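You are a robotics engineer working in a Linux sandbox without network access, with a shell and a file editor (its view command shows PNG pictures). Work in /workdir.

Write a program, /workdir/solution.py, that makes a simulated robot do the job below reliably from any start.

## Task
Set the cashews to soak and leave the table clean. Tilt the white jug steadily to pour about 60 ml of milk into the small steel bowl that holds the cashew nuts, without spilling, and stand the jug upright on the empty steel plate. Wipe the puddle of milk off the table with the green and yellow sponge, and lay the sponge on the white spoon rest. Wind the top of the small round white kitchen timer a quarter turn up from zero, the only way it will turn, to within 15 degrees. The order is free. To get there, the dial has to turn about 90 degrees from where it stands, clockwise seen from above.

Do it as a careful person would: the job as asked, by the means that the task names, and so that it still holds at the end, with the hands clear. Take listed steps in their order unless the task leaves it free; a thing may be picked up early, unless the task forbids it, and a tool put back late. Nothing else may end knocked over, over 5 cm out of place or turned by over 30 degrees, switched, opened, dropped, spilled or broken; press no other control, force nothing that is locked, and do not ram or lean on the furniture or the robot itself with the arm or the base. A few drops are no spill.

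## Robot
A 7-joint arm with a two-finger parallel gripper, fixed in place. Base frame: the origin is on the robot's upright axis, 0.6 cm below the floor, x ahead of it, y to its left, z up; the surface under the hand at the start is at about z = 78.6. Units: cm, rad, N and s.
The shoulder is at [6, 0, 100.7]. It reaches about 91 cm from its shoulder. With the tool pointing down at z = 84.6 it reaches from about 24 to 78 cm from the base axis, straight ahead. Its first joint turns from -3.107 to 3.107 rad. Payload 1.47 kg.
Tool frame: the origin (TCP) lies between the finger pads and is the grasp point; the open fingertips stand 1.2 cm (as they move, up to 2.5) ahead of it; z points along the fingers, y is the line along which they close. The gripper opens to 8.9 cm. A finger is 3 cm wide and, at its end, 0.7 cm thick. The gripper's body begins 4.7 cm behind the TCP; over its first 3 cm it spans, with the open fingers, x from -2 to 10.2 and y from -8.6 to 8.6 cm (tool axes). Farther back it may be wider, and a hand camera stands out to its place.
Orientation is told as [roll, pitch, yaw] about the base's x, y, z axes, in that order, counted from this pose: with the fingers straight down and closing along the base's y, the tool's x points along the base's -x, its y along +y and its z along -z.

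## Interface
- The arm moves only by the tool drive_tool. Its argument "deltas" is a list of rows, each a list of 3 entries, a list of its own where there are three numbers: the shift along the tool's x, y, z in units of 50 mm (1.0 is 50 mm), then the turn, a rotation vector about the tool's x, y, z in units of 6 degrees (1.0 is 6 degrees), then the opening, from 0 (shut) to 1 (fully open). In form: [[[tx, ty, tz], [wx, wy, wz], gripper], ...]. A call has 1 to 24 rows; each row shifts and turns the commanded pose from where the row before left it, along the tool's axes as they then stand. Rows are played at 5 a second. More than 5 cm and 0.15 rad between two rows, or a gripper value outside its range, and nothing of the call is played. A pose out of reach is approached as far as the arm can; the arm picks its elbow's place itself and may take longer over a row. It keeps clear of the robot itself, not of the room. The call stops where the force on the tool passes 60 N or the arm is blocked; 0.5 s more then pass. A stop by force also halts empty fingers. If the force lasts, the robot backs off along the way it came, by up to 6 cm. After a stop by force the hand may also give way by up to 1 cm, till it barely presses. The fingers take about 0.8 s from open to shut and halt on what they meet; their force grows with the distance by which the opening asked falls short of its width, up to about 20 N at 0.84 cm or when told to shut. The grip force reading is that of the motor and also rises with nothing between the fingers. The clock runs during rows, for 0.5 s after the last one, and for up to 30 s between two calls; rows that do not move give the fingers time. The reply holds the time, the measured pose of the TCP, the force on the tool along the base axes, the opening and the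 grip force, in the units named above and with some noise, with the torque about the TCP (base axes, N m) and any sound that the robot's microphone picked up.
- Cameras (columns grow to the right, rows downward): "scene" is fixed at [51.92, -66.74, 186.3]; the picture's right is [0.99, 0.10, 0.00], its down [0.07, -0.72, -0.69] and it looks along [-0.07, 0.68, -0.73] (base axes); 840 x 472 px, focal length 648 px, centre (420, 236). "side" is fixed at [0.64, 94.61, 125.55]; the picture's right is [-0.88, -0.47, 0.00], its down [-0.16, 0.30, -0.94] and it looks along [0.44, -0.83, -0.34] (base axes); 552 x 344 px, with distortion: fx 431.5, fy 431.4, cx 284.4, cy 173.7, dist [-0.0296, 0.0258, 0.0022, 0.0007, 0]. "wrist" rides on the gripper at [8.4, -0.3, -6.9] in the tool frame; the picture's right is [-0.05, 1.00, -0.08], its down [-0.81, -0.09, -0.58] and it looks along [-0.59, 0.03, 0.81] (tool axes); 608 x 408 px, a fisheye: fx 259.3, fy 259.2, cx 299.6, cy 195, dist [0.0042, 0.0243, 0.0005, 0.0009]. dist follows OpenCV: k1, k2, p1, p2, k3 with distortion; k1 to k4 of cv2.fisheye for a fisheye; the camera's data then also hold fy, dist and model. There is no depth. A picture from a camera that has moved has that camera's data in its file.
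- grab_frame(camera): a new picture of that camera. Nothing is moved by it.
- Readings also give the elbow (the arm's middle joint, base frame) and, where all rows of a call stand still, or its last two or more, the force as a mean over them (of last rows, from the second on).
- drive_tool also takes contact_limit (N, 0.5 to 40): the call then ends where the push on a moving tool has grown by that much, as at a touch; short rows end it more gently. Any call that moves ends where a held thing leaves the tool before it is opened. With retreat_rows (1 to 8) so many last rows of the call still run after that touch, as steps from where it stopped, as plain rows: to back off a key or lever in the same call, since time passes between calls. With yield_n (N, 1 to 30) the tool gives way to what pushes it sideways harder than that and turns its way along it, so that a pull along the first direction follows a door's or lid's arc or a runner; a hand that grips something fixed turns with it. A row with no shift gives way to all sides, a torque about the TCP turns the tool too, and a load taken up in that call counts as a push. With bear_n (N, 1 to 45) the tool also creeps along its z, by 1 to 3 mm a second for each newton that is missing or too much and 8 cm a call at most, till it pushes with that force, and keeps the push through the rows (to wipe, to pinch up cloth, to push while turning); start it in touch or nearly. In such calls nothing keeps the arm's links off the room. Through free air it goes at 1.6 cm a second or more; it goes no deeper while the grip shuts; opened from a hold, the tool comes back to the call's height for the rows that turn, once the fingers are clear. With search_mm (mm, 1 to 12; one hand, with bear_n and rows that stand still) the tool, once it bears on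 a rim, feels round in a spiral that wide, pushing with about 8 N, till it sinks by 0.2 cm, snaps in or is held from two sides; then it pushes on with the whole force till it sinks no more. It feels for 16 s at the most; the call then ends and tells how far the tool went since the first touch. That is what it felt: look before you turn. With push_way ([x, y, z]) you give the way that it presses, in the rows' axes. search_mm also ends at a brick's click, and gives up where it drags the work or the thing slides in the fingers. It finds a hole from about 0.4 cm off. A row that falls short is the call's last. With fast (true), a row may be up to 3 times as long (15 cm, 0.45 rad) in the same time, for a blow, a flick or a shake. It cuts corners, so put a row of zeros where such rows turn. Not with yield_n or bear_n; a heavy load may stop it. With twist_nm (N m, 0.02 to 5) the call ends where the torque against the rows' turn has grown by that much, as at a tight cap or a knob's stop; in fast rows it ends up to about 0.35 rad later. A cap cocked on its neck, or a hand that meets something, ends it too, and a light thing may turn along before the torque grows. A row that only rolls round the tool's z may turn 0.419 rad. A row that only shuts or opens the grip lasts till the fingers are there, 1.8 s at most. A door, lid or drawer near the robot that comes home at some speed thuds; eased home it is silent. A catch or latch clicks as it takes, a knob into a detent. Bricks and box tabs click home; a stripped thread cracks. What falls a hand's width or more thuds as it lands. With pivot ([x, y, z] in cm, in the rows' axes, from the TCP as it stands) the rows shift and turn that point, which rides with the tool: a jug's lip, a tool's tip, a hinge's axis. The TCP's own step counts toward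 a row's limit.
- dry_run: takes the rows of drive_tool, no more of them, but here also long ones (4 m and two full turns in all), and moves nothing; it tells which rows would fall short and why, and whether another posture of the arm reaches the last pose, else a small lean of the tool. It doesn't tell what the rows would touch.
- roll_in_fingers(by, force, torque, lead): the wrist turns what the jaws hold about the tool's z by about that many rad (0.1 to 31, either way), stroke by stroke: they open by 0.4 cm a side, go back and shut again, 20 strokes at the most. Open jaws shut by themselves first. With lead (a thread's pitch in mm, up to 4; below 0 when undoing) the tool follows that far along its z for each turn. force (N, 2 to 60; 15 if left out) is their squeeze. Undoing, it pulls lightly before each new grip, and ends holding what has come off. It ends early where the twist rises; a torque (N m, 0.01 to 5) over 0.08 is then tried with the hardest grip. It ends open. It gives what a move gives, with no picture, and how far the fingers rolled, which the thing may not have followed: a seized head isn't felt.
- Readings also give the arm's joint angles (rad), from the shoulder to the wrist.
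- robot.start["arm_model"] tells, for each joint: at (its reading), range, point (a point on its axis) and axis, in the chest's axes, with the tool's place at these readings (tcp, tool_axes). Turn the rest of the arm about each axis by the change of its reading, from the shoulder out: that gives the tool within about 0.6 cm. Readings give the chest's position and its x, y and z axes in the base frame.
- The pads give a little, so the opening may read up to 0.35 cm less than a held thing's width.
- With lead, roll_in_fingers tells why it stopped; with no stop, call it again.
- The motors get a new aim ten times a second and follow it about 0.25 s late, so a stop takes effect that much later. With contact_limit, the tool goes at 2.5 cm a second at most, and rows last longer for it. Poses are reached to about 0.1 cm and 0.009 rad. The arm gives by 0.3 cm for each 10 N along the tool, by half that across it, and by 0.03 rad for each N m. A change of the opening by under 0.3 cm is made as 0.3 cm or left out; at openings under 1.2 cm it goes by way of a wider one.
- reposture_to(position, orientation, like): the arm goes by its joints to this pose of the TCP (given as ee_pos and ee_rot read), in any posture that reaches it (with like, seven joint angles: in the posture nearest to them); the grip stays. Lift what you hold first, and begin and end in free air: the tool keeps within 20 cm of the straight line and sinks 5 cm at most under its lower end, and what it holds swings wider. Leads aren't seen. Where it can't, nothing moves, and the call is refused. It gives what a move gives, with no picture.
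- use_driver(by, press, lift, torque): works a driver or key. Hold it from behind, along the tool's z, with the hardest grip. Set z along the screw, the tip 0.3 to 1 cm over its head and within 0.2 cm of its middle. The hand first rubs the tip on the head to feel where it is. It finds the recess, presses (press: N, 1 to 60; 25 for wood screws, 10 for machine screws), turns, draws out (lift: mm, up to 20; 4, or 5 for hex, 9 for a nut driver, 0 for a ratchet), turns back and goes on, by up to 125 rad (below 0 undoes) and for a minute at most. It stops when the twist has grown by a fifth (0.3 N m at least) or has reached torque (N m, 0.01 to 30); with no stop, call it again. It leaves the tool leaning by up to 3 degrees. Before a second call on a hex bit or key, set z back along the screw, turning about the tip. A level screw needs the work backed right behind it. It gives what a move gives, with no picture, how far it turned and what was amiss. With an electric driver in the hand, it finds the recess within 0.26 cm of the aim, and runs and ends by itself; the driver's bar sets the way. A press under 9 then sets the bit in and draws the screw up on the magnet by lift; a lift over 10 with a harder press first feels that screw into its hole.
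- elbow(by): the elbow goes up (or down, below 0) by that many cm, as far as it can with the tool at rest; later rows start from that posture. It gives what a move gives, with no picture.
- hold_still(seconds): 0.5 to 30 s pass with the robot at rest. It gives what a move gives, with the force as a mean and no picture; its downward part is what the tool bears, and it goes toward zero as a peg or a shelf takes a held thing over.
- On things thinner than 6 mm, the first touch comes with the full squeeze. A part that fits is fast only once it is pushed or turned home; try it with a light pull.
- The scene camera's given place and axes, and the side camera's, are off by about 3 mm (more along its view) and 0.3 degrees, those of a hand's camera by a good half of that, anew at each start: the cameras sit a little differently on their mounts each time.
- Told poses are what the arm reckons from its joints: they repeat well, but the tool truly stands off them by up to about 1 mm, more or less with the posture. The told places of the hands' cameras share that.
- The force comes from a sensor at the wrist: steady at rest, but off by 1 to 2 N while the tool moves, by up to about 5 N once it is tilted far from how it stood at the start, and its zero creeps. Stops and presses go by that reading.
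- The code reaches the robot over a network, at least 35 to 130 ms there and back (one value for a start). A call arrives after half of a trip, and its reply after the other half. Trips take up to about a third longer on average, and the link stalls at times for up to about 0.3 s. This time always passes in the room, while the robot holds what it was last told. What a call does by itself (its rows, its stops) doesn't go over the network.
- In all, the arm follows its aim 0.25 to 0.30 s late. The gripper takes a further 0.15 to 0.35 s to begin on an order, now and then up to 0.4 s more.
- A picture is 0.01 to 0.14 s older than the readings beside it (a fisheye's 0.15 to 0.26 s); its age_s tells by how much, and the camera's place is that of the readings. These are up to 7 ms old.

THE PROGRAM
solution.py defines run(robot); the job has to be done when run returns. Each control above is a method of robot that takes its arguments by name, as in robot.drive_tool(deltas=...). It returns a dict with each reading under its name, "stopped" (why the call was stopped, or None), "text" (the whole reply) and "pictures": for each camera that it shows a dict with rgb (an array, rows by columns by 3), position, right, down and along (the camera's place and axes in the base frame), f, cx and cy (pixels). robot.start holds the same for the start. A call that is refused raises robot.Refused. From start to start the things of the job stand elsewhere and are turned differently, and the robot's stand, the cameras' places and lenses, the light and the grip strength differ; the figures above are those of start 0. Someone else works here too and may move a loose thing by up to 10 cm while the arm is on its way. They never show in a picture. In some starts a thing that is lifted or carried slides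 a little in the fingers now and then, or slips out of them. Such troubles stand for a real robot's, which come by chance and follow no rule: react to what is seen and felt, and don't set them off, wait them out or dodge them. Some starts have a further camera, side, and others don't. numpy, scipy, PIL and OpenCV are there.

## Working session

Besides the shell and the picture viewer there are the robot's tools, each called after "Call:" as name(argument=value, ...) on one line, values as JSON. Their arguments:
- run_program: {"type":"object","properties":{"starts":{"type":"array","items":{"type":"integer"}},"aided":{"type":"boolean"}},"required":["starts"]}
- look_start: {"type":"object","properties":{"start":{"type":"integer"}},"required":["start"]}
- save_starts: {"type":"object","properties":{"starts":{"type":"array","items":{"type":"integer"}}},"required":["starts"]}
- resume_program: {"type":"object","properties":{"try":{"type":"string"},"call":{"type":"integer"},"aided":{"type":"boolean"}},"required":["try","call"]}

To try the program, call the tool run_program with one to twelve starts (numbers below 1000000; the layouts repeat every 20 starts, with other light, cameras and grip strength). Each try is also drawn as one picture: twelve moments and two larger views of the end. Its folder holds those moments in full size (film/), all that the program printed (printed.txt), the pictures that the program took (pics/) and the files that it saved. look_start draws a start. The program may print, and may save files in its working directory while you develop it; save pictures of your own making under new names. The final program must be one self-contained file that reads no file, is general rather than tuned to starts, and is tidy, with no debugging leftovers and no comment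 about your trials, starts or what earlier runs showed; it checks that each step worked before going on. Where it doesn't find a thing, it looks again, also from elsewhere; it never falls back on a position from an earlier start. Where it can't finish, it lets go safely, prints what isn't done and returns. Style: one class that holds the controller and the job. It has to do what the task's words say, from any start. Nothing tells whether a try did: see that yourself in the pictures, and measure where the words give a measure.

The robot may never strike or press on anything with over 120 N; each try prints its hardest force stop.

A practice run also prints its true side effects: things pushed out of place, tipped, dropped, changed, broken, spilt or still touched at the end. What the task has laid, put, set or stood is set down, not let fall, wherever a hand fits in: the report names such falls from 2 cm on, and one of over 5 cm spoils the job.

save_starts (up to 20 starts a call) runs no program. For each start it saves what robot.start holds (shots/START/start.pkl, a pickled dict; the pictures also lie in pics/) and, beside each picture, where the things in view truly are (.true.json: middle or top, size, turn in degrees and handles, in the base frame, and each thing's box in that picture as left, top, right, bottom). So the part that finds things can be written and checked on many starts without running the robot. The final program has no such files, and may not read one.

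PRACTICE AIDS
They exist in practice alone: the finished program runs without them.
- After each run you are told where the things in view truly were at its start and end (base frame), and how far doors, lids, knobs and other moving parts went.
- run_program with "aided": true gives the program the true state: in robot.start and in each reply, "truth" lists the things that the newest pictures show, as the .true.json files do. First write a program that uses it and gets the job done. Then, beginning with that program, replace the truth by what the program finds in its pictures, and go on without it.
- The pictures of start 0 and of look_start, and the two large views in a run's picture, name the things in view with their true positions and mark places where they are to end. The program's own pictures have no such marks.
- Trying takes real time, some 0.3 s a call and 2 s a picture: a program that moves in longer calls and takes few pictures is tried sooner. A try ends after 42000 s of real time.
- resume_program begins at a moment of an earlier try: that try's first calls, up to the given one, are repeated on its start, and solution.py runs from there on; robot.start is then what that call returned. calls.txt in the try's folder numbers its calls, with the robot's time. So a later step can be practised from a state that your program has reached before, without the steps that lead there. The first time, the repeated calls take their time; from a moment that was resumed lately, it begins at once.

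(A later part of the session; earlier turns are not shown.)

Call:
run_program(starts=[69,70,60,52,61,66,63,76,77,78,79,80], aided=true)

```text
start 69: the program ran to its end; ended at 352 s after 247 calls; force stops 0; side effects: none; picture: runs/028_start69/film.png
truly, at the start (base frame, cm): milk jug middle [38.1, -36.9, 82.4], turned 162.0 degrees; cashew bowl middle [45.6, -21.8, 79.5], turned 91.0 degrees; steel serving plate middle [67.1, -22.6, 78.6], turned -84.0 degrees; sponge middle [37.9, 3.1, 79.1]; spoon rest middle [66.4, -5.8, 78.9], turned -176.0 degrees; dial middle [38.0, 30.1, 82.2], turned to 0.0 degrees (shut 0.0, open 355.0); cashew middle [43.6, -21.9, 78.2], turned -157.0 degrees; cashew middle [45.7, -23.9, 78.2], turned -69.0 degrees; cashew middle [46.0, -22.6, 78.4], turned -66.0 degrees; cashew middle [45.6, -21.3, 78.2], turned 118.0 degrees; cashew middle [45.5, -19.6, 78.2], turned 109.0 degrees; cashew middle [47.7, -21.7, 78.2], turned 22.0 degrees
truly, at the end (base frame, cm): milk jug middle [66.7, -23.3, 82.8], turned -117.0 degrees; cashew bowl middle [45.6, -21.8, 79.5], turned 91.0 degrees; steel serving plate middle [67.1, -22.6, 78.6], turned -84.0 degrees; sponge middle [64.7, -5.7, 80.6]; spoon rest middle [66.4, -5.8, 78.9], turned -176.0 degrees; dial middle [38.4, 30.8, 82.2], turned to 90.9 degrees (shut 0.0, open 355.0); kitchen timer middle [38.4, 30.8, 79.2], turned 80.0 degrees; power key middle [51.9, 36.3, 83.4], slid to -0.0 (shut 0.0, open 0.1); menu key middle [51.7, 38.9, 83.4], slid to -0.0 (shut 0.0, open 0.1); up key middle [51.5, 41.3, 83.4], slid to -0.0 (shut 0.0, open 0.1); down key middle [50.5, 52.7, 83.4], slid to -0.0 (shut 0.0, open 0.1); timer key middle [50.3, 55.0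, 83.4], slid to -0.0 (shut 0.0, open 0.1); lock key middle [50.1, 57.5, 83.4], slid to -0.0 (shut 0.0, open 0.1); plantain slice middle [59.2, 14.4, 78.4]; plantain slice middle [61.2, 15.4, 79.5]; plantain slice middle [63.2, 17.7, 78.6]
truly, parts that move: dial turns from 0 (shut) to 355 (open) degrees: 0 at the start, 0 to 92 on the way, 90.9 at the end; down key slides from 0 (shut) to 1 (open) mm: -0 at the start, -0 to -0 on the way, -0 at the end; timer key slides from 0 (shut) to 1 (open) mm: -0 at the start, -0 to -0 on the way, -0 at the end; up key slides from 0 (shut) to 1 (open) mm: -0 at the start, -0 to -0 on the way, -0 at the end; lock key slides from 0 (shut) to 1 (open) mm: -0 at the start, -0 to -0 on the way, -0 at the end; menu key slides from 0 (shut) to 1 (open) mm: -0 at the start, -0 to -0 on the way, -0 at the end; power key slides from 0 (shut) to 1 (open) mm: -0 at the start, -0 to -0 on the way, -0 at the end
soak_cashews: the jug has slid in the fingers
by weight 71 ml
poured 56 ml
wound the timer to 90 degrees
all done

start 70: the program crashed; ended at 220 s after 160 calls; force stops 0; side effects: spilled 7 ml or g; milk jug is still touched; something was spilt; picture: runs/028_start70/film.png
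truly, at the start (base frame, cm): milk jug middle [60.5, -8.9, 83.4], turned -129.0 degrees; cashew bowl middle [48.8, 1.2, 80.5], turned -109.0 degrees; steel serving plate middle [75.7, 18.4, 79.6], turned -36.0 degrees; sponge middle [28.5, 24.4, 80.1]; spoon rest middle [66.9, 33.4, 79.9], turned -148.0 degrees; dial middle [15.6, 41.6, 83.2], turned to 0.0 degrees (shut 0.0, open 355.0); plantain slice middle [51.3, 40.7, 79.8]; plantain slice middle [51.3, 43.8, 80.2]; plantain slice middle [54.9, 42.3, 79.4]; plantain slice middle [49.3, 45.9, 79.4]; plantain slice middle [50.3, 47.9, 80.5]; yellow bowl middle [53.9, 46.2, 81.0], turned -50.0 degrees; plantain slice middle [58.5, 42.3, 79.7]; plantain slice middle [53.9, 46.0, 79.4]; plantain slice middle [58.4, 45.5, 80.4]; plantain slice middle [53.9, 49.8, 80.0]
truly, at the end (base frame, cm): milk jug middle [72.3, 16.9, 93.0], turned -80.0 degrees; cashew bowl middle [48.8, 1.2, 80.5], turned -109.0 degrees; steel serving plate middle [75.7, 18.4, 79.6], turned -36.0 degrees; sponge middle [28.5, 24.4, 80.1]; spoon rest middle [66.9, 33.4, 79.9], turned -148.0 degrees; dial middle [15.6, 41.6, 83.2], turned to 0.0 degrees (shut 0.0, open 355.0); spoon middle [85.8, 31.1, 79.3], turned 125.0 degrees; wooden spatula middle [89.7, 11.7, 79.0], turned 42.0 degrees; teaspoon middle [94.2, 35.0, 79.1], turned 162.0 degrees; plantain slice middle [54.9, 42.3, 79.4]; plantain slice middle [58.4, 45.5, 80.4]; plantain slice middle [51.3, 40.7, 79.8]; plantain slice middle [58.3, 47.7, 79.5]; plantain slice middle [51.3, 43.8, 80.2]; yellow bowl middle [53.9, 46.2, 81.0], turned -50.0 degrees; plantain slice middle [53.9, 46.0, 79.4]
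truly, parts that move: dial turns from 0 (shut) to 355 (open) degrees: 0 at the start, 0 to 0 on the way, 0 at the end; power key slides from 0 (shut) to 1 (open) mm: -0 at the start, -0 to -0 on the way, -0 at the end; menu key slides from 0 (shut) to 1 (open) mm: -0 at the start, -0 to -0 on the way, -0 at the end; up key slides from 0 (shut) to 1 (open) mm: -0 at the start, -0 to -0 on the way, -0 at the end; down key slides from 0 (shut) to 1 (open) mm: -0 at the start, -0 to -0 on the way, -0 at the end; timer key slides from 0 (shut) to 1 (open) mm: -0 at the start, -0 to -0 on the way, -0 at the end; lock key slides from 0 (shut) to 1 (open) mm: -0 at the start, -0 to -0 on the way, -0 at the end
line 1213, in stand_jug
    self.put_down(self.spot_on_plate())
    ~~~~~~~~~~~~~^^^^^^^^^^^^^^^^^^^^^^
  File "solution.py", line 1077, in put_down
    self.check_hold()
    ~~~~~~~~~~~~~~~^^
  File "solution.py", line 1464, in g
    try: r=f(self,*a,**k)
           ~^^^^^^^^^^^^^
  File "solution.py", line 1036, in check_hold
    place = self.fit_in_hand()
  File "solution.py", line 1457, in fit_in_hand
    self.lastfit=super().fit_in_hand(); return self.lastfit
                 ~~~~~~~~~~~~~~~~~~~^^
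  File "solution.py", line 1016, in fit_in_hand
    place, score = best_of(refine(form, start, views, freedom) for start in slides)
                   ~~~~~~~^^^^^^^^^^^^^^^^^^^^^^^^^^^^^^^^^^^^^^^^^^^^^^^^^^^^^^^^^
  File "solution.py", line 405, in best_of
    return max(fits, key=lambda fit: fit[1])
ValueError: max() iterable argument is empty

During handling of the above exception, another exception occurred:

Traceback (most recent call last):
  File "solution.py", line 1482, in run
    try: Dev(robot).work()
         ~~~~~~~~~~~~~~~^^
  File "solution.py", line 1412, in work
    undone = [label for label, step in steps.items() if not self.attempt(step)]
                                                            ~~~~~~~~~~~~^^^^^^
  File "solution.py", line 1400, in attempt
    self.recover()
    ~~~~~~~~~~~~^^
  File "solution.py", line 1464, in g
    try: r=f(self,*a,**k)
           ~^^^^^^^^^^^^^
  File "solution.py", line 1381, in recover
    self.need_firm_hold()
    ~~~~~~~~~~~~~~~~~~~^^
  File "solution.py", line 1049, in need_firm_hold
    self.check_hold()
    ~~~~~~~~~~~~~~~^^
  File "solution.py", line 1464, in g
    try: r=f(self,*a,**k)
           ~^^^^^^^^^^^^^
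  File "solution.py", line 1036, in check_hold
    place = self.fit_in_hand()
  File "solution.py", line 1457, in fit_in_hand
    self.lastfit=super().fit_in_hand(); return self.lastfit
                 ~~~~~~~~~~~~~~~~~~~^^
  File "solution.py", line 1016, in fit_in_hand
    place, score = best_of(refine(form, start, views, freedom) for start in slides)
                   ~~~~~~~^^^^^^^^^^^^^^^^^^^^^^^^^^^^^^^^^^^^^^^^^^^^^^^^^^^^^^^^^
  File "solution.py", line 405, in best_of
    return max(fits, key=lambda fit: fit[1])
ValueError: max() iterable argument is empty

start 60: the program ran to its end; ended at 299 s after 210 calls; force stops 0; side effects: none; picture: runs/028_start60/film.png
truly, at the start (base frame, cm): milk jug middle [61.3, 1.1, 83.6], turned -166.0 degrees; cashew bowl middle [50.1, 13.7, 80.6], turned -180.0 degrees; steel serving plate middle [70.8, 27.8, 79.8], turned -42.0 degrees; sponge middle [38.4, 38.8, 80.2]; spoon rest middle [59.7, 42.2, 80.0], turned -149.0 degrees; dial middle [25.7, 32.6, 83.4], turned to 0.0 degrees (shut 0.0, open 355.0); kitchen timer middle [25.7, 32.6, 80.3], turned 8.0 degrees; plantain slice middle [45.0, 48.1, 79.9]; cashew middle [50.0, 15.8, 79.4], turned 112.0 degrees; cashew middle [47.9, 13.6, 79.4], turned -162.0 degrees; plantain slice middle [44.7, 51.1, 80.3]; cashew middle [49.6, 13.7, 79.4], turned -153.0 degrees; cashew middle [50.9, 14.1, 79.5], turned 24.0 degrees; plantain slice middle [48.4, 49.9, 79.5]; cashew middle [52.2, 13.8, 79.4], turned 21.0 degrees; cashew middle [50.1, 11.7, 79.4], turned -68.0 degrees
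truly, at the end (base frame, cm): milk jug middle [69.1, 26.3, 84.0], turned -74.0 degrees; cashew bowl middle [50.1, 13.7, 80.6], turned -180.0 degrees; steel serving plate middle [70.8, 27.8, 79.8], turned -42.0 degrees; sponge middle [57.9, 41.5, 81.7]; spoon rest middle [59.7, 42.2, 80.0], turned -149.0 degrees; dial middle [25.9, 32.9, 83.4], turned to 93.8 degrees (shut 0.0, open 355.0); kitchen timer middle [25.9, 32.9, 80.3], turned 7.0 degrees; plantain slice middle [45.0, 48.1, 79.9]; plantain slice middle [44.7, 51.1, 80.3]; plantain slice middle [42.5, 53.1, 79.5]; plantain slice middle [43.4, 55.1, 80.7]; plantain slice middle [48.4, 49.9, 79.5]; yellow bowl middle [47.1, 53.7, 81.2], turned -45.0 degrees; power key middle [22.9, 65.3, 84.5], slid to -0.0 (shut 0.0, open 0.1); plantain slice middle [47.2, 53.5, 79.6]; plantain slice middle [43.5, 58.2, 79.8]
truly, parts that move: dial turns from 0 (shut) to 355 (open) degrees: 0 at the start, 0 to 95.1 on the way, 93.8 at the end; power key slides from 0 (shut) to 1 (open) mm: -0 at the start, -0 to -0 on the way, -0 at the end; menu key slides from 0 (shut) to 1 (open) mm: -0 at the start, -0 to -0 on the way, -0 at the end; up key slides from 0 (shut) to 1 (open) mm: -0 at the start, -0 to -0 on the way, -0 at the end; down key slides from 0 (shut) to 1 (open) mm: -0 at the start, -0 to -0 on the way, -0 at the end
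by weight 97 ml
poured 62 ml
wound the timer to 94 degrees
all done

start 52: the program ran to its end; ended at 303 s after 210 calls; force stops 0; side effects: none; picture: runs/028_start52/film.png
truly, at the start (base frame, cm): milk jug middle [46.6, -6.6, 82.9], turned -75.0 degrees; cashew bowl middle [56.1, 3.5, 80.0], turned -59.0 degrees; steel serving plate middle [69.1, 14.6, 79.1], turned -61.0 degrees; sponge middle [30.7, 27.4, 79.5]; spoon rest middle [61.4, 31.0, 79.3], turned -147.0 degrees; dial middle [20.0, 44.7, 82.7], turned to 0.0 degrees (shut 0.0, open 355.0); cashew middle [54.3, 2.4, 78.7], turned -128.0 degrees; cashew middle [57.3, 1.7, 78.7], turned -42.0 degrees; cashew middle [56.4, 3.1, 78.7], turned -33.0 degrees; cashew middle [55.4, 4.0, 78.8], turned 144.0 degrees; cashew middle [55.0, 5.3, 78.7], turned 141.0 degrees; cashew middle [57.8, 4.6, 78.7], turned 53.0 degrees
truly, at the end (base frame, cm): milk jug middle [69.2, 13.8, 83.3], turned -84.0 degrees; cashew bowl middle [56.1, 3.5, 80.0], turned -59.0 degrees; steel serving plate middle [69.1, 14.6, 79.1], turned -61.0 degrees; sponge middle [60.4, 29.5, 81.1]; spoon rest middle [61.6, 30.7, 79.3], turned -147.0 degrees; dial middle [21.3, 46.4, 82.7], turned to 89.4 degrees (shut 0.0, open 355.0); power key middle [24.9, 56.8, 83.8], slid to -0.0 (shut 0.0, open 0.1); menu key middle [23.2, 58.8, 83.8], slid to -0.0 (shut 0.0, open 0.1); kitchen timer middle [21.3, 46.4, 79.6], turned 90.0 degrees; up key middle [21.7, 60.6, 83.8], slid to -0.0 (shut 0.0, open 0.1); down key middle [14.4, 69.4, 83.8], slid to -0.0 (shut 0.0, open 0.1); timer key middle [12.9, 71.1, 83.8], slid to -0.0 (shut 0.0, open 0.1); plantain slice middle [44.5, 45.0, 80.0]; plantain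 slice middle [43.4, 43.0, 78.8]; plantain slice middle [44.8, 48.0, 79.1]; plantain slice middle [45.5, 40.9, 79.7]
truly, parts that move: dial turns from 0 (shut) to 355 (open) degrees: 0 at the start, 0 to 90.5 on the way, 89.4 at the end; power key slides from 0 (shut) to 1 (open) mm: -0 at the start, -0 to -0 on the way, -0 at the end; menu key slides from 0 (shut) to 1 (open) mm: -0 at the start, -0 to -0 on the way, -0 at the end; up key slides from 0 (shut) to 1 (open) mm: -0 at the start, -0 to -0 on the way, -0 at the end; down key slides from 0 (shut) to 1 (open) mm: -0 at the start, -0 to -0 on the way, -0 at the end; timer key slides from 0 (shut) to 1 (open) mm: -0 at the start, -0 to -0 on the way, -0 at the end; lock key slides from 0 (shut) to 1 (open) mm: -0 at the start, -0 to -0 on the way, -0 at the end
by weight 51 ml
poured 61 ml
wound the timer to 90 degrees
all done

start 61: the program ran to its end; ended at 296 s after 199 calls; force stops 0; side effects: none; picture: runs/028_start61/film.png
truly, at the start (base frame, cm): milk jug middle [63.4, 5.2, 83.9], turned -74.0 degrees; cashew bowl middle [53.3, 13.0, 81.0], turned -38.0 degrees; steel serving plate middle [70.1, 27.2, 80.1], turned -47.0 degrees; sponge middle [22.4, 28.9, 80.6]; spoon rest middle [54.0, 37.2, 80.3], turned -146.0 degrees; dial middle [36.2, 38.6, 83.7], turned to 0.0 degrees (shut 0.0, open 355.0); cashew middle [51.6, 14.3, 79.7], turned 163.0 degrees; cashew middle [52.5, 13.3, 79.9], turned 166.0 degrees; cashew middle [52.1, 11.4, 79.7], turned -106.0 degrees; cashew middle [53.7, 12.8, 79.7], turned -11.0 degrees; cashew middle [54.5, 14.6, 79.7], turned 74.0 degrees; cashew middle [55.1, 11.8, 79.7], turned -20.0 degrees; kitchen timer middle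 [36.2, 38.6, 80.7], turned -105.0 degrees; plantain slice middle [45.1, 46.9, 80.3]
truly, at the end (base frame, cm): milk jug middle [68.9, 25.9, 84.3], turned -75.0 degrees; cashew bowl middle [53.3, 13.0, 81.0], turned -38.0 degrees; steel serving plate middle [70.1, 27.2, 80.1], turned -47.0 degrees; sponge middle [52.3, 36.5, 82.1]; spoon rest middle [54.0, 37.2, 80.3], turned -146.0 degrees; dial middle [36.3, 38.7, 83.7], turned to 94.4 degrees (shut 0.0, open 355.0); kitchen timer middle [36.3, 38.7, 80.7], turned -106.0 degrees; plantain slice middle [45.1, 46.9, 80.3]; plantain slice middle [45.1, 49.9, 80.7]; plantain slice middle [43.0, 52.0, 79.9]; plantain slice middle [48.7, 48.5, 79.9]; plantain slice middle [44.0, 54.0, 81.0]; yellow bowl middle [47.6, 52.4, 81.5], turned -49.0 degrees; plantain slice middle [47.7, 52.2, 79.9]; plantain slice middle [52.3, 48.6, 80.2]; plantain slice middle [52.2, 51.7, 80.9]
truly, parts that move: dial turns from 0 (shut) to 355 (open) degrees: 0 at the start, 0 to 95.5 on the way, 94.4 at the end; power key slides from 0 (shut) to 1 (open) mm: -0 at the start, -0 to -0 on the way, -0 at the end; menu key slides from 0 (shut) to 1 (open) mm: -0 at the start, -0 to -0 on the way, -0 at the end; up key slides from 0 (shut) to 1 (open) mm: -0 at the start, -0 to -0 on the way, -0 at the end; down key slides from 0 (shut) to 1 (open) mm: -0 at the start, -0 to -0 on the way, -0 at the end
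by weight 41 ml
poured 62 ml
wound the timer to 96 degrees
all done

start 66: the program ran to its end; ended at 286 s after 199 calls; force stops 0; side effects: none; picture: runs/028_start66/film.png
truly, at the start (base frame, cm): milk jug middle [63.1, 11.0, 82.1], turned 2.0 degrees; cashew bowl middle [43.9, 7.3, 79.1], turned 50.0 degrees; steel serving plate middle [70.0, 28.8, 78.3], turned -34.0 degrees; sponge middle [28.6, 47.3, 78.7]; spoon rest middle [58.8, 43.1, 78.5], turned -137.0 degrees; dial middle [17.4, 52.1, 81.9], turned to 0.0 degrees (shut 0.0, open 355.0); cashew middle [42.4, 8.5, 77.9], turned 162.0 degrees; cashew middle [43.7, 6.4, 78.0], turned -106.0 degrees; cashew middle [42.6, 5.6, 77.9], turned -110.0 degrees; cashew middle [44.2, 7.7, 77.9], turned 77.0 degrees; cashew middle [45.3, 9.0, 77.9], turned 68.0 degrees; cashew middle [45.5, 6.0, 77.9], turned -19.0 degrees
truly, at the end (base frame, cm): milk jug middle [69.4, 27.7, 82.5], turned -73.0 degrees; cashew bowl middle [43.9, 7.3, 79.1], turned 50.0 degrees; steel serving plate middle [70.0, 28.8, 78.3], turned -34.0 degrees; sponge middle [57.3, 42.2, 80.2]; spoon rest middle [58.8, 43.1, 78.5], turned -137.0 degrees; dial middle [17.5, 52.2, 81.9], turned to 91.2 degrees (shut 0.0, open 355.0); kitchen timer middle [17.5, 52.2, 78.8], turned -87.0 degrees; power key middle [21.3, 66.6, 83.0], slid to -0.0 (shut 0.0, open 0.1); menu key middle [19.4, 68.5, 83.0], slid to -0.0 (shut 0.0, open 0.1); up key middle [17.7, 70.1, 83.0], slid to -0.0 (shut 0.0, open 0.1); down key middle [9.6, 78.2, 83.0], slid to -0.0 (shut 0.0, open 0.1); plantain slice middle [41.0, 54.6, 78.0]; plantain slice middle [41.9, 56.6, 79.2]; plantain slice middle [43.2, 52.6, 78.8]; plantain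 slice middle [41.9, 59.7, 78.3]; timer key middle [8.0, 79.8, 83.0], slid to -0.0 (shut 0.0, open 0.1)
truly, parts that move: dial turns from 0 (shut) to 355 (open) degrees: 0 at the start, 0 to 92.4 on the way, 91.2 at the end; power key slides from 0 (shut) to 1 (open) mm: -0 at the start, -0 to -0 on the way, -0 at the end; menu key slides from 0 (shut) to 1 (open) mm: -0 at the start, -0 to -0 on the way, -0 at the end; up key slides from 0 (shut) to 1 (open) mm: -0 at the start, -0 to -0 on the way, -0 at the end; down key slides from 0 (shut) to 1 (open) mm: -0 at the start, -0 to -0 on the way, -0 at the end; timer key slides from 0 (shut) to 1 (open) mm: -0 at the start, -0 to -0 on the way, -0 at the end
by weight 43 ml
poured 65 ml
wound the timer to 93 degrees
all done

start 63: the program ran to its end; ended at 301 s after 207 calls; force stops 0; side effects: none; picture: runs/028_start63/film.png
truly, at the start (base frame, cm): milk jug middle [55.6, -0.6, 83.9], turned -47.0 degrees; cashew bowl middle [41.1, 10.6, 80.9], turned 36.0 degrees; steel serving plate middle [63.1, 27.0, 80.1], turned -28.0 degrees; sponge middle [19.8, 24.7, 80.5]; spoon rest middle [51.8, 40.9, 80.3], turned -133.0 degrees; dial middle [4.7, 54.5, 83.7], turned to 0.0 degrees (shut 0.0, open 355.0); plantain slice middle [36.6, 47.0, 80.2]; plantain slice middle [36.3, 50.0, 80.6]; plantain slice middle [34.0, 51.9, 79.8]; plantain slice middle [34.8, 54.0, 81.0]; plantain slice middle [40.0, 49.0, 79.8]; yellow bowl middle [38.5, 52.8, 81.5], turned -43.0 degrees; power key middle [13.9, 63.4, 84.8], slid to -0.0 (shut 0.0, open 0.1); plantain slice middle [38.6, 52.6, 79.9]; plantain slice middle [34.8, 57.1, 80.1]; plantain slice middle [38.1, 56.3, 80.4]
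truly, at the end (base frame, cm): milk jug middle [63.4, 26.2, 84.3], turned -72.0 degrees; cashew bowl middle [41.1, 10.6, 80.9], turned 36.0 degrees; steel serving plate middle [63.1, 27.0, 80.1], turned -28.0 degrees; sponge middle [50.4, 39.8, 82.0]; spoon rest middle [51.8, 40.9, 80.3], turned -133.0 degrees; dial middle [4.6, 54.7, 83.7], turned to 90.1 degrees (shut 0.0, open 355.0); power key middle [13.9, 63.4, 84.8], slid to -0.0 (shut 0.0, open 0.1); menu key middle [12.1, 65.2, 84.8], slid to -0.0 (shut 0.0, open 0.1); kitchen timer middle [4.6, 54.7, 80.6], turned 122.0 degrees; up key middle [10.3, 66.8, 84.8], slid to -0.0 (shut 0.0, open 0.1); down key middle [2.0, 74.6, 84.8], slid to -0.0 (shut 0.0, open 0.1); timer key middle [0.3, 76.2, 84.8], slid to -0.0 (shut 0.0, open 0.1); lock key middle [-1.5, 77.9, 84.8], slid to -0.0 (shut 0.0, open 0.1); induction cooker middle [16.5, 82.4, 81.9], turned -43.0 degrees; red kadai pan middle [19.1, 85.5, 89.5], turned -43.0 degrees; plantain slice middle [34.8, 54.0, 81.0]
truly, parts that move: dial turns from 0 (shut) to 355 (open) degrees: 0 at the start, 0 to 91.4 on the way, 90.1 at the end; power key slides from 0 (shut) to 1 (open) mm: -0 at the start, -0 to -0 on the way, -0 at the end; menu key slides from 0 (shut) to 1 (open) mm: -0 at the start, -0 to -0 on the way, -0 at the end; up key slides from 0 (shut) to 1 (open) mm: -0 at the start, -0 to -0 on the way, -0 at the end; down key slides from 0 (shut) to 1 (open) mm: -0 at the start, -0 to -0 on the way, -0 at the end; timer key slides from 0 (shut) to 1 (open) mm: -0 at the start, -0 to -0 on the way, -0 at the end; lock key slides from 0 (shut) to 1 (open) mm: -0 at the start, -0 to -0 on the way, -0 at the end
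by weight 64 ml
poured 64 ml
wound the timer to 90 degrees
all done

start 76: the program crashed; ended at 443 s after 274 calls; force stops 0; side effects: milk jug is still touched; picture: runs/028_start76/film.png
truly, at the start (base frame, cm): milk jug middle [53.2, -2.6, 83.8], turned -94.0 degrees; cashew bowl middle [51.1, 17.8, 80.8], turned 145.0 degrees; steel serving plate middle [67.7, 28.2, 80.0], turned -51.0 degrees; sponge middle [23.2, 41.2, 80.4]; spoon rest middle [57.1, 41.1, 80.2], turned -136.0 degrees; dial middle [5.3, 45.3, 83.5], turned to 0.0 degrees (shut 0.0, open 355.0); plantain slice middle [41.6, 47.9, 80.1]; plantain slice middle [41.3, 50.9, 80.5]; plantain slice middle [39.0, 52.8, 79.7]; kitchen timer middle [5.3, 45.3, 80.5], turned 35.0 degrees; plantain slice middle [39.8, 54.9, 80.8]; power key middle [18.8, 64.1, 84.7], slid to -0.0 (shut 0.0, open 0.1); plantain slice middle [45.0, 49.9, 79.7]; yellow bowl middle [43.5, 53.7, 81.3], turned -43.0 degrees; menu key middle [16.9, 65.8, 84.7], slid to -0.0 (shut 0.0, open 0.1); plantain slice middle [43.6, 53.5, 79.8]
truly, at the end (base frame, cm): milk jug middle [67.6, 27.4, 93.0], turned -76.0 degrees; cashew bowl middle [51.1, 17.8, 80.8], turned 145.0 degrees; steel serving plate middle [67.7, 28.2, 80.0], turned -51.0 degrees; sponge middle [23.2, 41.2, 80.4]; spoon rest middle [57.1, 41.1, 80.2], turned -136.0 degrees; dial middle [5.3, 45.3, 83.5], turned to 0.0 degrees (shut 0.0, open 355.0); cashew middle [52.3, 19.5, 79.6], turned 77.0 degrees; wooden spatula middle [83.6, 21.9, 79.3], turned 45.0 degrees; spoon middle [76.3, 43.8, 79.6], turned 117.0 degrees; cashew middle [52.0, 17.6, 79.7], turned -11.0 degrees; cashew middle [52.9, 16.7, 79.6], turned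 -14.0 degrees; cashew middle [50.7, 18.1, 79.6], turned 172.0 degrees; cashew middle [49.3, 19.0, 79.6], turned 163.0 degrees; cashew middle [50.0, 16.2, 79.6], turned -103.0 degrees; teaspoon middle [87.0, 44.7, 79.5], turned 165.0 degrees; plantain slice middle [48.6, 50.4, 80.0]
truly, parts that move: dial turns from 0 (shut) to 355 (open) degrees: 0 at the start, 0 to 0 on the way, 0 at the end; power key slides from 0 (shut) to 1 (open) mm: -0 at the start, -0 to -0 on the way, -0 at the end; menu key slides from 0 (shut) to 1 (open) mm: -0 at the start, -0 to -0 on the way, -0 at the end; up key slides from 0 (shut) to 1 (open) mm: -0 at the start, -0 to -0 on the way, -0 at the end
line 1213, in stand_jug
    self.put_down(self.spot_on_plate())
    ~~~~~~~~~~~~~^^^^^^^^^^^^^^^^^^^^^^
  File "solution.py", line 1077, in put_down
    self.check_hold()
    ~~~~~~~~~~~~~~~^^
  File "solution.py", line 1464, in g
    try: r=f(self,*a,**k)
           ~^^^^^^^^^^^^^
  File "solution.py", line 1036, in check_hold
    place = self.fit_in_hand()
  File "solution.py", line 1457, in fit_in_hand
    self.lastfit=super().fit_in_hand(); return self.lastfit
                 ~~~~~~~~~~~~~~~~~~~^^
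  File "solution.py", line 1016, in fit_in_hand
    place, score = best_of(refine(form, start, views, freedom) for start in slides)
                   ~~~~~~~^^^^^^^^^^^^^^^^^^^^^^^^^^^^^^^^^^^^^^^^^^^^^^^^^^^^^^^^^
  File "solution.py", line 405, in best_of
    return max(fits, key=lambda fit: fit[1])
ValueError: max() iterable argument is empty

During handling of the above exception, another exception occurred:

Traceback (most recent call last):
  File "solution.py", line 1482, in run
    try: Dev(robot).work()
         ~~~~~~~~~~~~~~~^^
  File "solution.py", line 1412, in work
    undone = [label for label, step in steps.items() if not self.attempt(step)]
                                                            ~~~~~~~~~~~~^^^^^^
  File "solution.py", line 1400, in attempt
    self.recover()
    ~~~~~~~~~~~~^^
  File "solution.py", line 1464, in g
    try: r=f(self,*a,**k)
           ~^^^^^^^^^^^^^
  File "solution.py", line 1381, in recover
    self.need_firm_hold()
    ~~~~~~~~~~~~~~~~~~~^^
  File "solution.py", line 1049, in need_firm_hold
    self.check_hold()
    ~~~~~~~~~~~~~~~^^
  File "solution.py", line 1464, in g
    try: r=f(self,*a,**k)
           ~^^^^^^^^^^^^^
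  File "solution.py", line 1036, in check_hold
    place = self.fit_in_hand()
  File "solution.py", line 1457, in fit_in_hand
    self.lastfit=super().fit_in_hand(); return self.lastfit
                 ~~~~~~~~~~~~~~~~~~~^^
  File "solution.py", line 1016, in fit_in_hand
    place, score = best_of(refine(form, start, views, freedom) for start in slides)
                   ~~~~~~~^^^^^^^^^^^^^^^^^^^^^^^^^^^^^^^^^^^^^^^^^^^^^^^^^^^^^^^^^
  File "solution.py", line 405, in best_of
    return max(fits, key=lambda fit: fit[1])
ValueError: max() iterable argument is empty

start 77: the program ran to its end; ended at 358 s after 259 calls; force stops 0; side effects: none; picture: runs/028_start77/film.png
truly, at the start (base frame, cm): milk jug middle [61.9, -9.2, 83.6], turned 58.0 degrees; cashew bowl middle [51.9, -0.1, 80.6], turned -115.0 degrees; steel serving plate middle [75.5, 13.3, 79.8], turned -62.0 degrees; sponge middle [39.1, 25.0, 80.2]; spoon rest middle [64.8, 28.8, 80.0], turned -141.0 degrees; dial middle [12.1, 34.2, 83.3], turned to 0.0 degrees (shut 0.0, open 355.0); cashew middle [51.1, -2.1, 79.4], turned -98.0 degrees; cashew middle [51.7, -0.6, 79.4], turned -88.0 degrees; cashew middle [53.7, -0.9, 79.4], turned -3.0 degrees; cashew middle [51.9, 0.8, 79.5], turned 88.0 degrees; cashew middle [50.0, 0.7, 79.4], turned 176.0 degrees; cashew middle [52.7, 1.8, 79.4], turned 85.0 degrees
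truly, at the end (base frame, cm): milk jug middle [73.2, 12.3, 84.0], turned -86.0 degrees; cashew bowl middle [51.9, -0.1, 80.6], turned -115.0 degrees; steel serving plate middle [75.5, 13.3, 79.8], turned -62.0 degrees; sponge middle [64.2, 27.5, 81.8]; spoon rest middle [65.0, 28.5, 80.0], turned -141.0 degrees; dial middle [12.2, 34.7, 83.3], turned to 88.3 degrees (shut 0.0, open 355.0); kitchen timer middle [12.2, 34.7, 80.3], turned -76.0 degrees; power key middle [30.4, 55.5, 84.5], slid to -0.0 (shut 0.0, open 0.1); menu key middle [28.7, 57.5, 84.5], slid to -0.0 (shut 0.0, open 0.1); up key middle [27.2, 59.4, 84.5], slid to -0.0 (shut 0.0, open 0.1); down key middle [20.1, 68.3, 84.5], slid to -0.0 (shut 0.0, open 0.1); timer key middle [18.7, 70.1, 84.5], slid to -0.0 (shut 0.0, open 0.1); lock key middle [17.1, 72.1, 84.5], slid to -0.0 (shut 0.0, open 0.1); plantain slice middle [48.6, 41.3, 79.5]; plantain slice middle [49.7, 43.3, 80.6]; plantain slice middle [50.5, 36.1, 79.9]
truly, parts that move: dial turns from 0 (shut) to 355 (open) degrees: 0 at the start, 0 to 90.3 on the way, 88.3 at the end; power key slides from 0 (shut) to 1 (open) mm: -0 at the start, -0 to -0 on the way, -0 at the end; menu key slides from 0 (shut) to 1 (open) mm: -0 at the start, -0 to -0 on the way, -0 at the end; up key slides from 0 (shut) to 1 (open) mm: -0 at the start, -0 to -0 on the way, -0 at the end; down key slides from 0 (shut) to 1 (open) mm: -0 at the start, -0 to -0 on the way, -0 at the end; timer key slides from 0 (shut) to 1 (open) mm: -0 at the start, -0 to -0 on the way, -0 at the end; lock key slides from 0 (shut) to 1 (open) mm: -0 at the start, -0 to -0 on the way, -0 at the end
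soak_cashews: the jug has slid in the fingers
by weight 60 ml
poured 55 ml
wipe_puddle: the sponge has slid in the fingers
wound the timer to 89 degrees
all done

start 78: the program ran to its end; ended at 431 s after 306 calls; force stops 0; side effects: none; picture: runs/028_start78/film.png
truly, at the start (base frame, cm): milk jug middle [45.5, -35.9, 82.1], turned 142.0 degrees; cashew bowl middle [33.4, -19.7, 79.2], turned -160.0 degrees; steel serving plate middle [63.3, -23.0, 78.3], turned -100.0 degrees; sponge middle [45.9, 7.1, 78.8]; spoon rest middle [66.3, -5.4, 78.6], turned -171.0 degrees; dial middle [29.2, 26.0, 81.9], turned to 0.0 degrees (shut 0.0, open 355.0); cashew middle [35.4, -18.9, 77.9], turned 40.0 degrees; cashew middle [34.1, -21.6, 77.9], turned -48.0 degrees; cashew middle [34.1, -19.1, 78.1], turned 43.0 degrees; cashew middle [33.0, -19.9, 77.9], turned -133.0 degrees; cashew middle [32.7, -17.8, 77.9], turned 131.0 degrees; cashew middle [31.4, -20.6, 77.9], turned -142.0 degrees; wooden spatula middle [70.8, -36.6, 77.7], turned 12.0 degrees
truly, at the end (base frame, cm): milk jug middle [62.9, -23.8, 82.5], turned -119.0 degrees; cashew bowl middle [33.4, -19.7, 79.2], turned -160.0 degrees; steel serving plate middle [63.3, -23.0, 78.3], turned -100.0 degrees; sponge middle [64.8, -6.4, 80.3]; spoon rest middle [66.3, -5.8, 78.6], turned -171.0 degrees; dial middle [29.1, 26.2, 81.9], turned to 83.1 degrees (shut 0.0, open 355.0); kitchen timer middle [29.1, 26.2, 78.9], turned 92.0 degrees; power key middle [53.7, 37.2, 83.1], slid to -0.0 (shut 0.0, open 0.1); menu key middle [53.6, 39.8, 83.1], slid to -0.0 (shut 0.0, open 0.1); up key middle [53.5, 42.2, 83.1], slid to -0.0 (shut 0.0, open 0.1); plantain slice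 middle [60.3, 15.0, 78.1]; down key middle [52.8, 53.6, 83.1], slid to -0.0 (shut 0.0, open 0.1); plantain slice middle [58.9, 9.7, 78.5]; plantain slice middle [60.7, 12.1, 78.9]; plantain slice middle [62.4, 16.0, 79.2]; timer key middle [52.7, 55.8, 83.1], slid to -0.0 (shut 0.0, open 0.1)
truly, parts that move: dial turns from 0 (shut) to 355 (open) degrees: 0 at the start, 0 to 84.4 on the way, 83.1 at the end; up key slides from 0 (shut) to 1 (open) mm: -0 at the start, -0 to -0 on the way, -0 at the end; menu key slides from 0 (shut) to 1 (open) mm: -0 at the start, -0 to -0 on the way, -0 at the end; down key slides from 0 (shut) to 1 (open) mm: -0 at the start, -0 to -0 on the way, -0 at the end; timer key slides from 0 (shut) to 1 (open) mm: -0 at the start, -0 to -0 on the way, -0 at the end; power key slides from 0 (shut) to 1 (open) mm: -0 at the start, -0 to -0 on the way, -0 at the end; lock key slides from 0 (shut) to 1 (open) mm: -0 at the start, -0 to -0 on the way, -0 at the end
by weight 81 ml
soak_cashews: only 41 ml have been poured
by weight 49 ml
poured 65 ml
wound the timer to 84 degrees
all done

start 79: the program ran to its end; ended at 289 s after 204 calls; force stops 0; side effects: none; picture: runs/028_start79/film.png
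truly, at the start (base frame, cm): milk jug middle [46.2, -4.1, 83.9], turned 138.0 degrees; cashew bowl middle [47.0, 15.0, 80.9], turned 34.0 degrees; steel serving plate middle [64.1, 26.9, 80.1], turned -44.0 degrees; sponge middle [26.3, 42.5, 80.5]; spoon rest middle [54.6, 41.0, 80.3], turned -152.0 degrees; dial middle [10.8, 37.5, 83.6], turned to 0.0 degrees (shut 0.0, open 355.0); kitchen timer middle [10.8, 37.5, 80.6], turned 9.0 degrees; plantain slice middle [37.7, 46.1, 80.2]; plantain slice middle [37.3, 49.1, 80.6]; plantain slice middle [35.0, 51.0, 79.8]; plantain slice middle [35.9, 53.1, 80.9]; plantain slice middle [41.0, 48.1, 79.8]; cashew middle [45.8, 16.6, 79.7], turned 146.0 degrees; yellow bowl middle [39.6, 51.9, 81.4], turned -43.0 degrees; cashew middle [45.3, 13.7, 79.7], turned -126.0 degrees; plantain slice middle [39.7, 51.7, 79.9]
truly, at the end (base frame, cm): milk jug middle [64.5, 26.2, 84.3], turned -72.0 degrees; cashew bowl middle [47.0, 15.0, 80.9], turned 34.0 degrees; steel serving plate middle [64.1, 26.9, 80.1], turned -44.0 degrees; sponge middle [53.0, 40.5, 82.0]; spoon rest middle [54.6, 41.0, 80.3], turned -152.0 degrees; dial middle [10.6, 38.2, 83.6], turned to 87.5 degrees (shut 0.0, open 355.0); kitchen timer middle [10.6, 38.2, 80.6], turned 3.0 degrees; power key middle [15.0, 62.5, 84.8], slid to -0.0 (shut 0.0, open 0.1); menu key middle [13.1, 64.3, 84.8], slid to -0.0 (shut 0.0, open 0.1); up key middle [11.4, 65.9, 84.8], slid to -0.0 (shut 0.0, open 0.1); plantain slice middle [35.0, 51.0, 79.8]; plantain slice middle [37.7, 46.1, 80.2]; plantain slice middle [37.3, 49.1, 80.6]; plantain slice middle [35.9, 53.1, 80.9]; plantain slice middle [35.8, 56.1, 80.0]; yellow bowl middle [39.6, 51.9, 81.4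], turned -43.0 degrees
truly, parts that move: dial turns from 0 (shut) to 355 (open) degrees: 0 at the start, 0 to 88.6 on the way, 87.5 at the end; power key slides from 0 (shut) to 1 (open) mm: -0 at the start, -0 to -0 on the way, -0 at the end; menu key slides from 0 (shut) to 1 (open) mm: -0 at the start, -0 to -0 on the way, -0 at the end; up key slides from 0 (shut) to 1 (open) mm: -0 at the start, -0 to -0 on the way, -0 at the end
by weight 50 ml
poured 49 ml
wound the timer to 89 degrees
all done

start 80: the program crashed; ended at 81 s after 51 calls; force stops 0; side effects: spilled 7 ml or g; milk jug is still touched; something was spilt; picture: runs/028_start80/film.png
truly, at the start (base frame, cm): milk jug middle [61.3, 1.1, 83.6], turned -166.0 degrees; cashew bowl middle [50.1, 13.7, 80.6], turned -180.0 degrees; steel serving plate middle [70.8, 27.8, 79.8], turned -42.0 degrees; sponge middle [38.4, 38.8, 80.2]; spoon rest middle [59.7, 42.2, 80.0], turned -149.0 degrees; dial middle [25.7, 32.6, 83.4], turned to 0.0 degrees (shut 0.0, open 355.0); cashew middle [50.1, 11.7, 79.4], turned -68.0 degrees; cashew middle [47.9, 13.6, 79.4], turned -162.0 degrees; cashew middle [49.6, 13.7, 79.4], turned -153.0 degrees; cashew middle [50.9, 14.1, 79.5], turned 24.0 degrees
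truly, at the end (base frame, cm): milk jug middle [57.4, 3.7, 89.9], turned -64.0 degrees; cashew bowl middle [50.1, 13.7, 80.6], turned -180.0 degrees; steel serving plate middle [70.8, 27.8, 79.8], turned -42.0 degrees; sponge middle [38.4, 38.8, 80.2]; spoon rest middle [59.7, 42.2, 80.0], turned -149.0 degrees; dial middle [25.7, 32.6, 83.4], turned to 0.0 degrees (shut 0.0, open 355.0); cashew middle [50.1, 11.7, 79.4], turned -68.0 degrees; cashew middle [50.9, 14.1, 79.5], turned 24.0 degrees; cashew middle [49.6, 13.7, 79.4], turned -153.0 degrees; cashew middle [47.9, 13.6, 79.4], turned -162.0 degrees; cashew middle [50.0, 15.8, 79.4], turned 112.0 degrees; wooden spatula middle [87.0, 22.0, 79.1], turned 44.0 degrees; kitchen timer middle [25.7, 32.6, 80.3], turned 8.0 degrees
truly, parts that move: dial turns from 0 (shut) to 355 (open) degrees: 0 at the start, 0 to 0 on the way, 0 at the end; power key slides from 0 (shut) to 1 (open) mm: -0 at the start, -0 to -0 on the way, -0 at the end; menu key slides from 0 (shut) to 1 (open) mm: -0 at the start, -0 to -0 on the way, -0 at the end; up key slides from 0 (shut) to 1 (open) mm: -0 at the start, -0 to -0 on the way, -0 at the end; down key slides from 0 (shut) to 1 (open) mm: -0 at the start, -0 to -0 on the way, -0 at the end
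solution.py", line 1158, in bring_jug_to_bowl
    self.need_firm_hold()
    ~~~~~~~~~~~~~~~~~~~^^
  File "solution.py", line 1049, in need_firm_hold
    self.check_hold()
    ~~~~~~~~~~~~~~~^^
  File "solution.py", line 1464, in g
    try: r=f(self,*a,**k)
           ~^^^^^^^^^^^^^
  File "solution.py", line 1036, in check_hold
    place = self.fit_in_hand()
  File "solution.py", line 1457, in fit_in_hand
    self.lastfit=super().fit_in_hand(); return self.lastfit
                 ~~~~~~~~~~~~~~~~~~~^^
  File "solution.py", line 1016, in fit_in_hand
    place, score = best_of(refine(form, start, views, freedom) for start in slides)
                   ~~~~~~~^^^^^^^^^^^^^^^^^^^^^^^^^^^^^^^^^^^^^^^^^^^^^^^^^^^^^^^^^
  File "solution.py", line 405, in best_of
    return max(fits, key=lambda fit: fit[1])
ValueError: max() iterable argument is empty

During handling of the above exception, another exception occurred:

Traceback (most recent call last):
  File "solution.py", line 1482, in run
    try: Dev(robot).work()
         ~~~~~~~~~~~~~~~^^
  File "solution.py", line 1412, in work
    undone = [label for label, step in steps.items() if not self.attempt(step)]
                                                            ~~~~~~~~~~~~^^^^^^
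  File "solution.py", line 1400, in attempt
    self.recover()
    ~~~~~~~~~~~~^^
  File "solution.py", line 1464, in g
    try: r=f(self,*a,**k)
           ~^^^^^^^^^^^^^
  File "solution.py", line 1381, in recover
    self.need_firm_hold()
    ~~~~~~~~~~~~~~~~~~~^^
  File "solution.py", line 1049, in need_firm_hold
    self.check_hold()
    ~~~~~~~~~~~~~~~^^
  File "solution.py", line 1464, in g
    try: r=f(self,*a,**k)
           ~^^^^^^^^^^^^^
  File "solution.py", line 1036, in check_hold
    place = self.fit_in_hand()
  File "solution.py", line 1457, in fit_in_hand
    self.lastfit=super().fit_in_hand(); return self.lastfit
                 ~~~~~~~~~~~~~~~~~~~^^
  File "solution.py", line 1016, in fit_in_hand
    place, score = best_of(refine(form, start, views, freedom) for start in slides)
                   ~~~~~~~^^^^^^^^^^^^^^^^^^^^^^^^^^^^^^^^^^^^^^^^^^^^^^^^^^^^^^^^^
  File "solution.py", line 405, in best_of
    return max(fits, key=lambda fit: fit[1])
ValueError: max() iterable argument is empty
```

```bash
cd /workdir; ls; ls dev; ls runs | tail -30; wc -l dev/p*.py dev/dbg.py; cat dev/build.sh
```

```text
dev
pics
runs
shots
solution.py
start0
view
build.sh
common.py
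dbg.py
e1.py
e2.py
e3.py
e4.py
e5.py
e6.py
ed.py
old
p0_head.py
p1_vision.py
p2_arm.py
p3_job.py
pud.py
t1.py
t10.py
t11.py
t12.py
t13.py
t14.py
t15.py
t16.py
t17.py
t2.py
t3.py
t4.py
t5.py
t6.py
t7.py
t8.py
t9.py
tt.py
vol.py
x1.py
x2.py
x3.py
x4.py
x5.py
x6.py
x7.py
x8.py
x9.py
xb.py
xbase.py
018_start70
019_start69
019_start70
020_start69
021_start69
022_start69
023_start69
023_start70
024_start69
025_start52
025_start69
025_start70
025_start73
026_start60
026_start69
026_start70
027_start60
027_start69
028_start52
028_start60
028_start61
028_start63
028_start66
028_start69
028_start70
028_start76
028_start77
028_start78
028_start79
028_start80
  254 dev/p0_head.py
  331 dev/p1_vision.py
   46 dev/p2_arm.py
  787 dev/p3_job.py
    1 dev/pud.py
   66 dev/dbg.py
 1485 total
#!/bin/sh
# build.sh [extra files]: final = no args; dev = dbg.py
cd /workdir/dev; cat p0_head.py p1_vision.py p2_arm.py p3_job.py "$@" > ../solution.py; python -c "import ast;ast.parse(open('/workdir/solution.py').read())"
```

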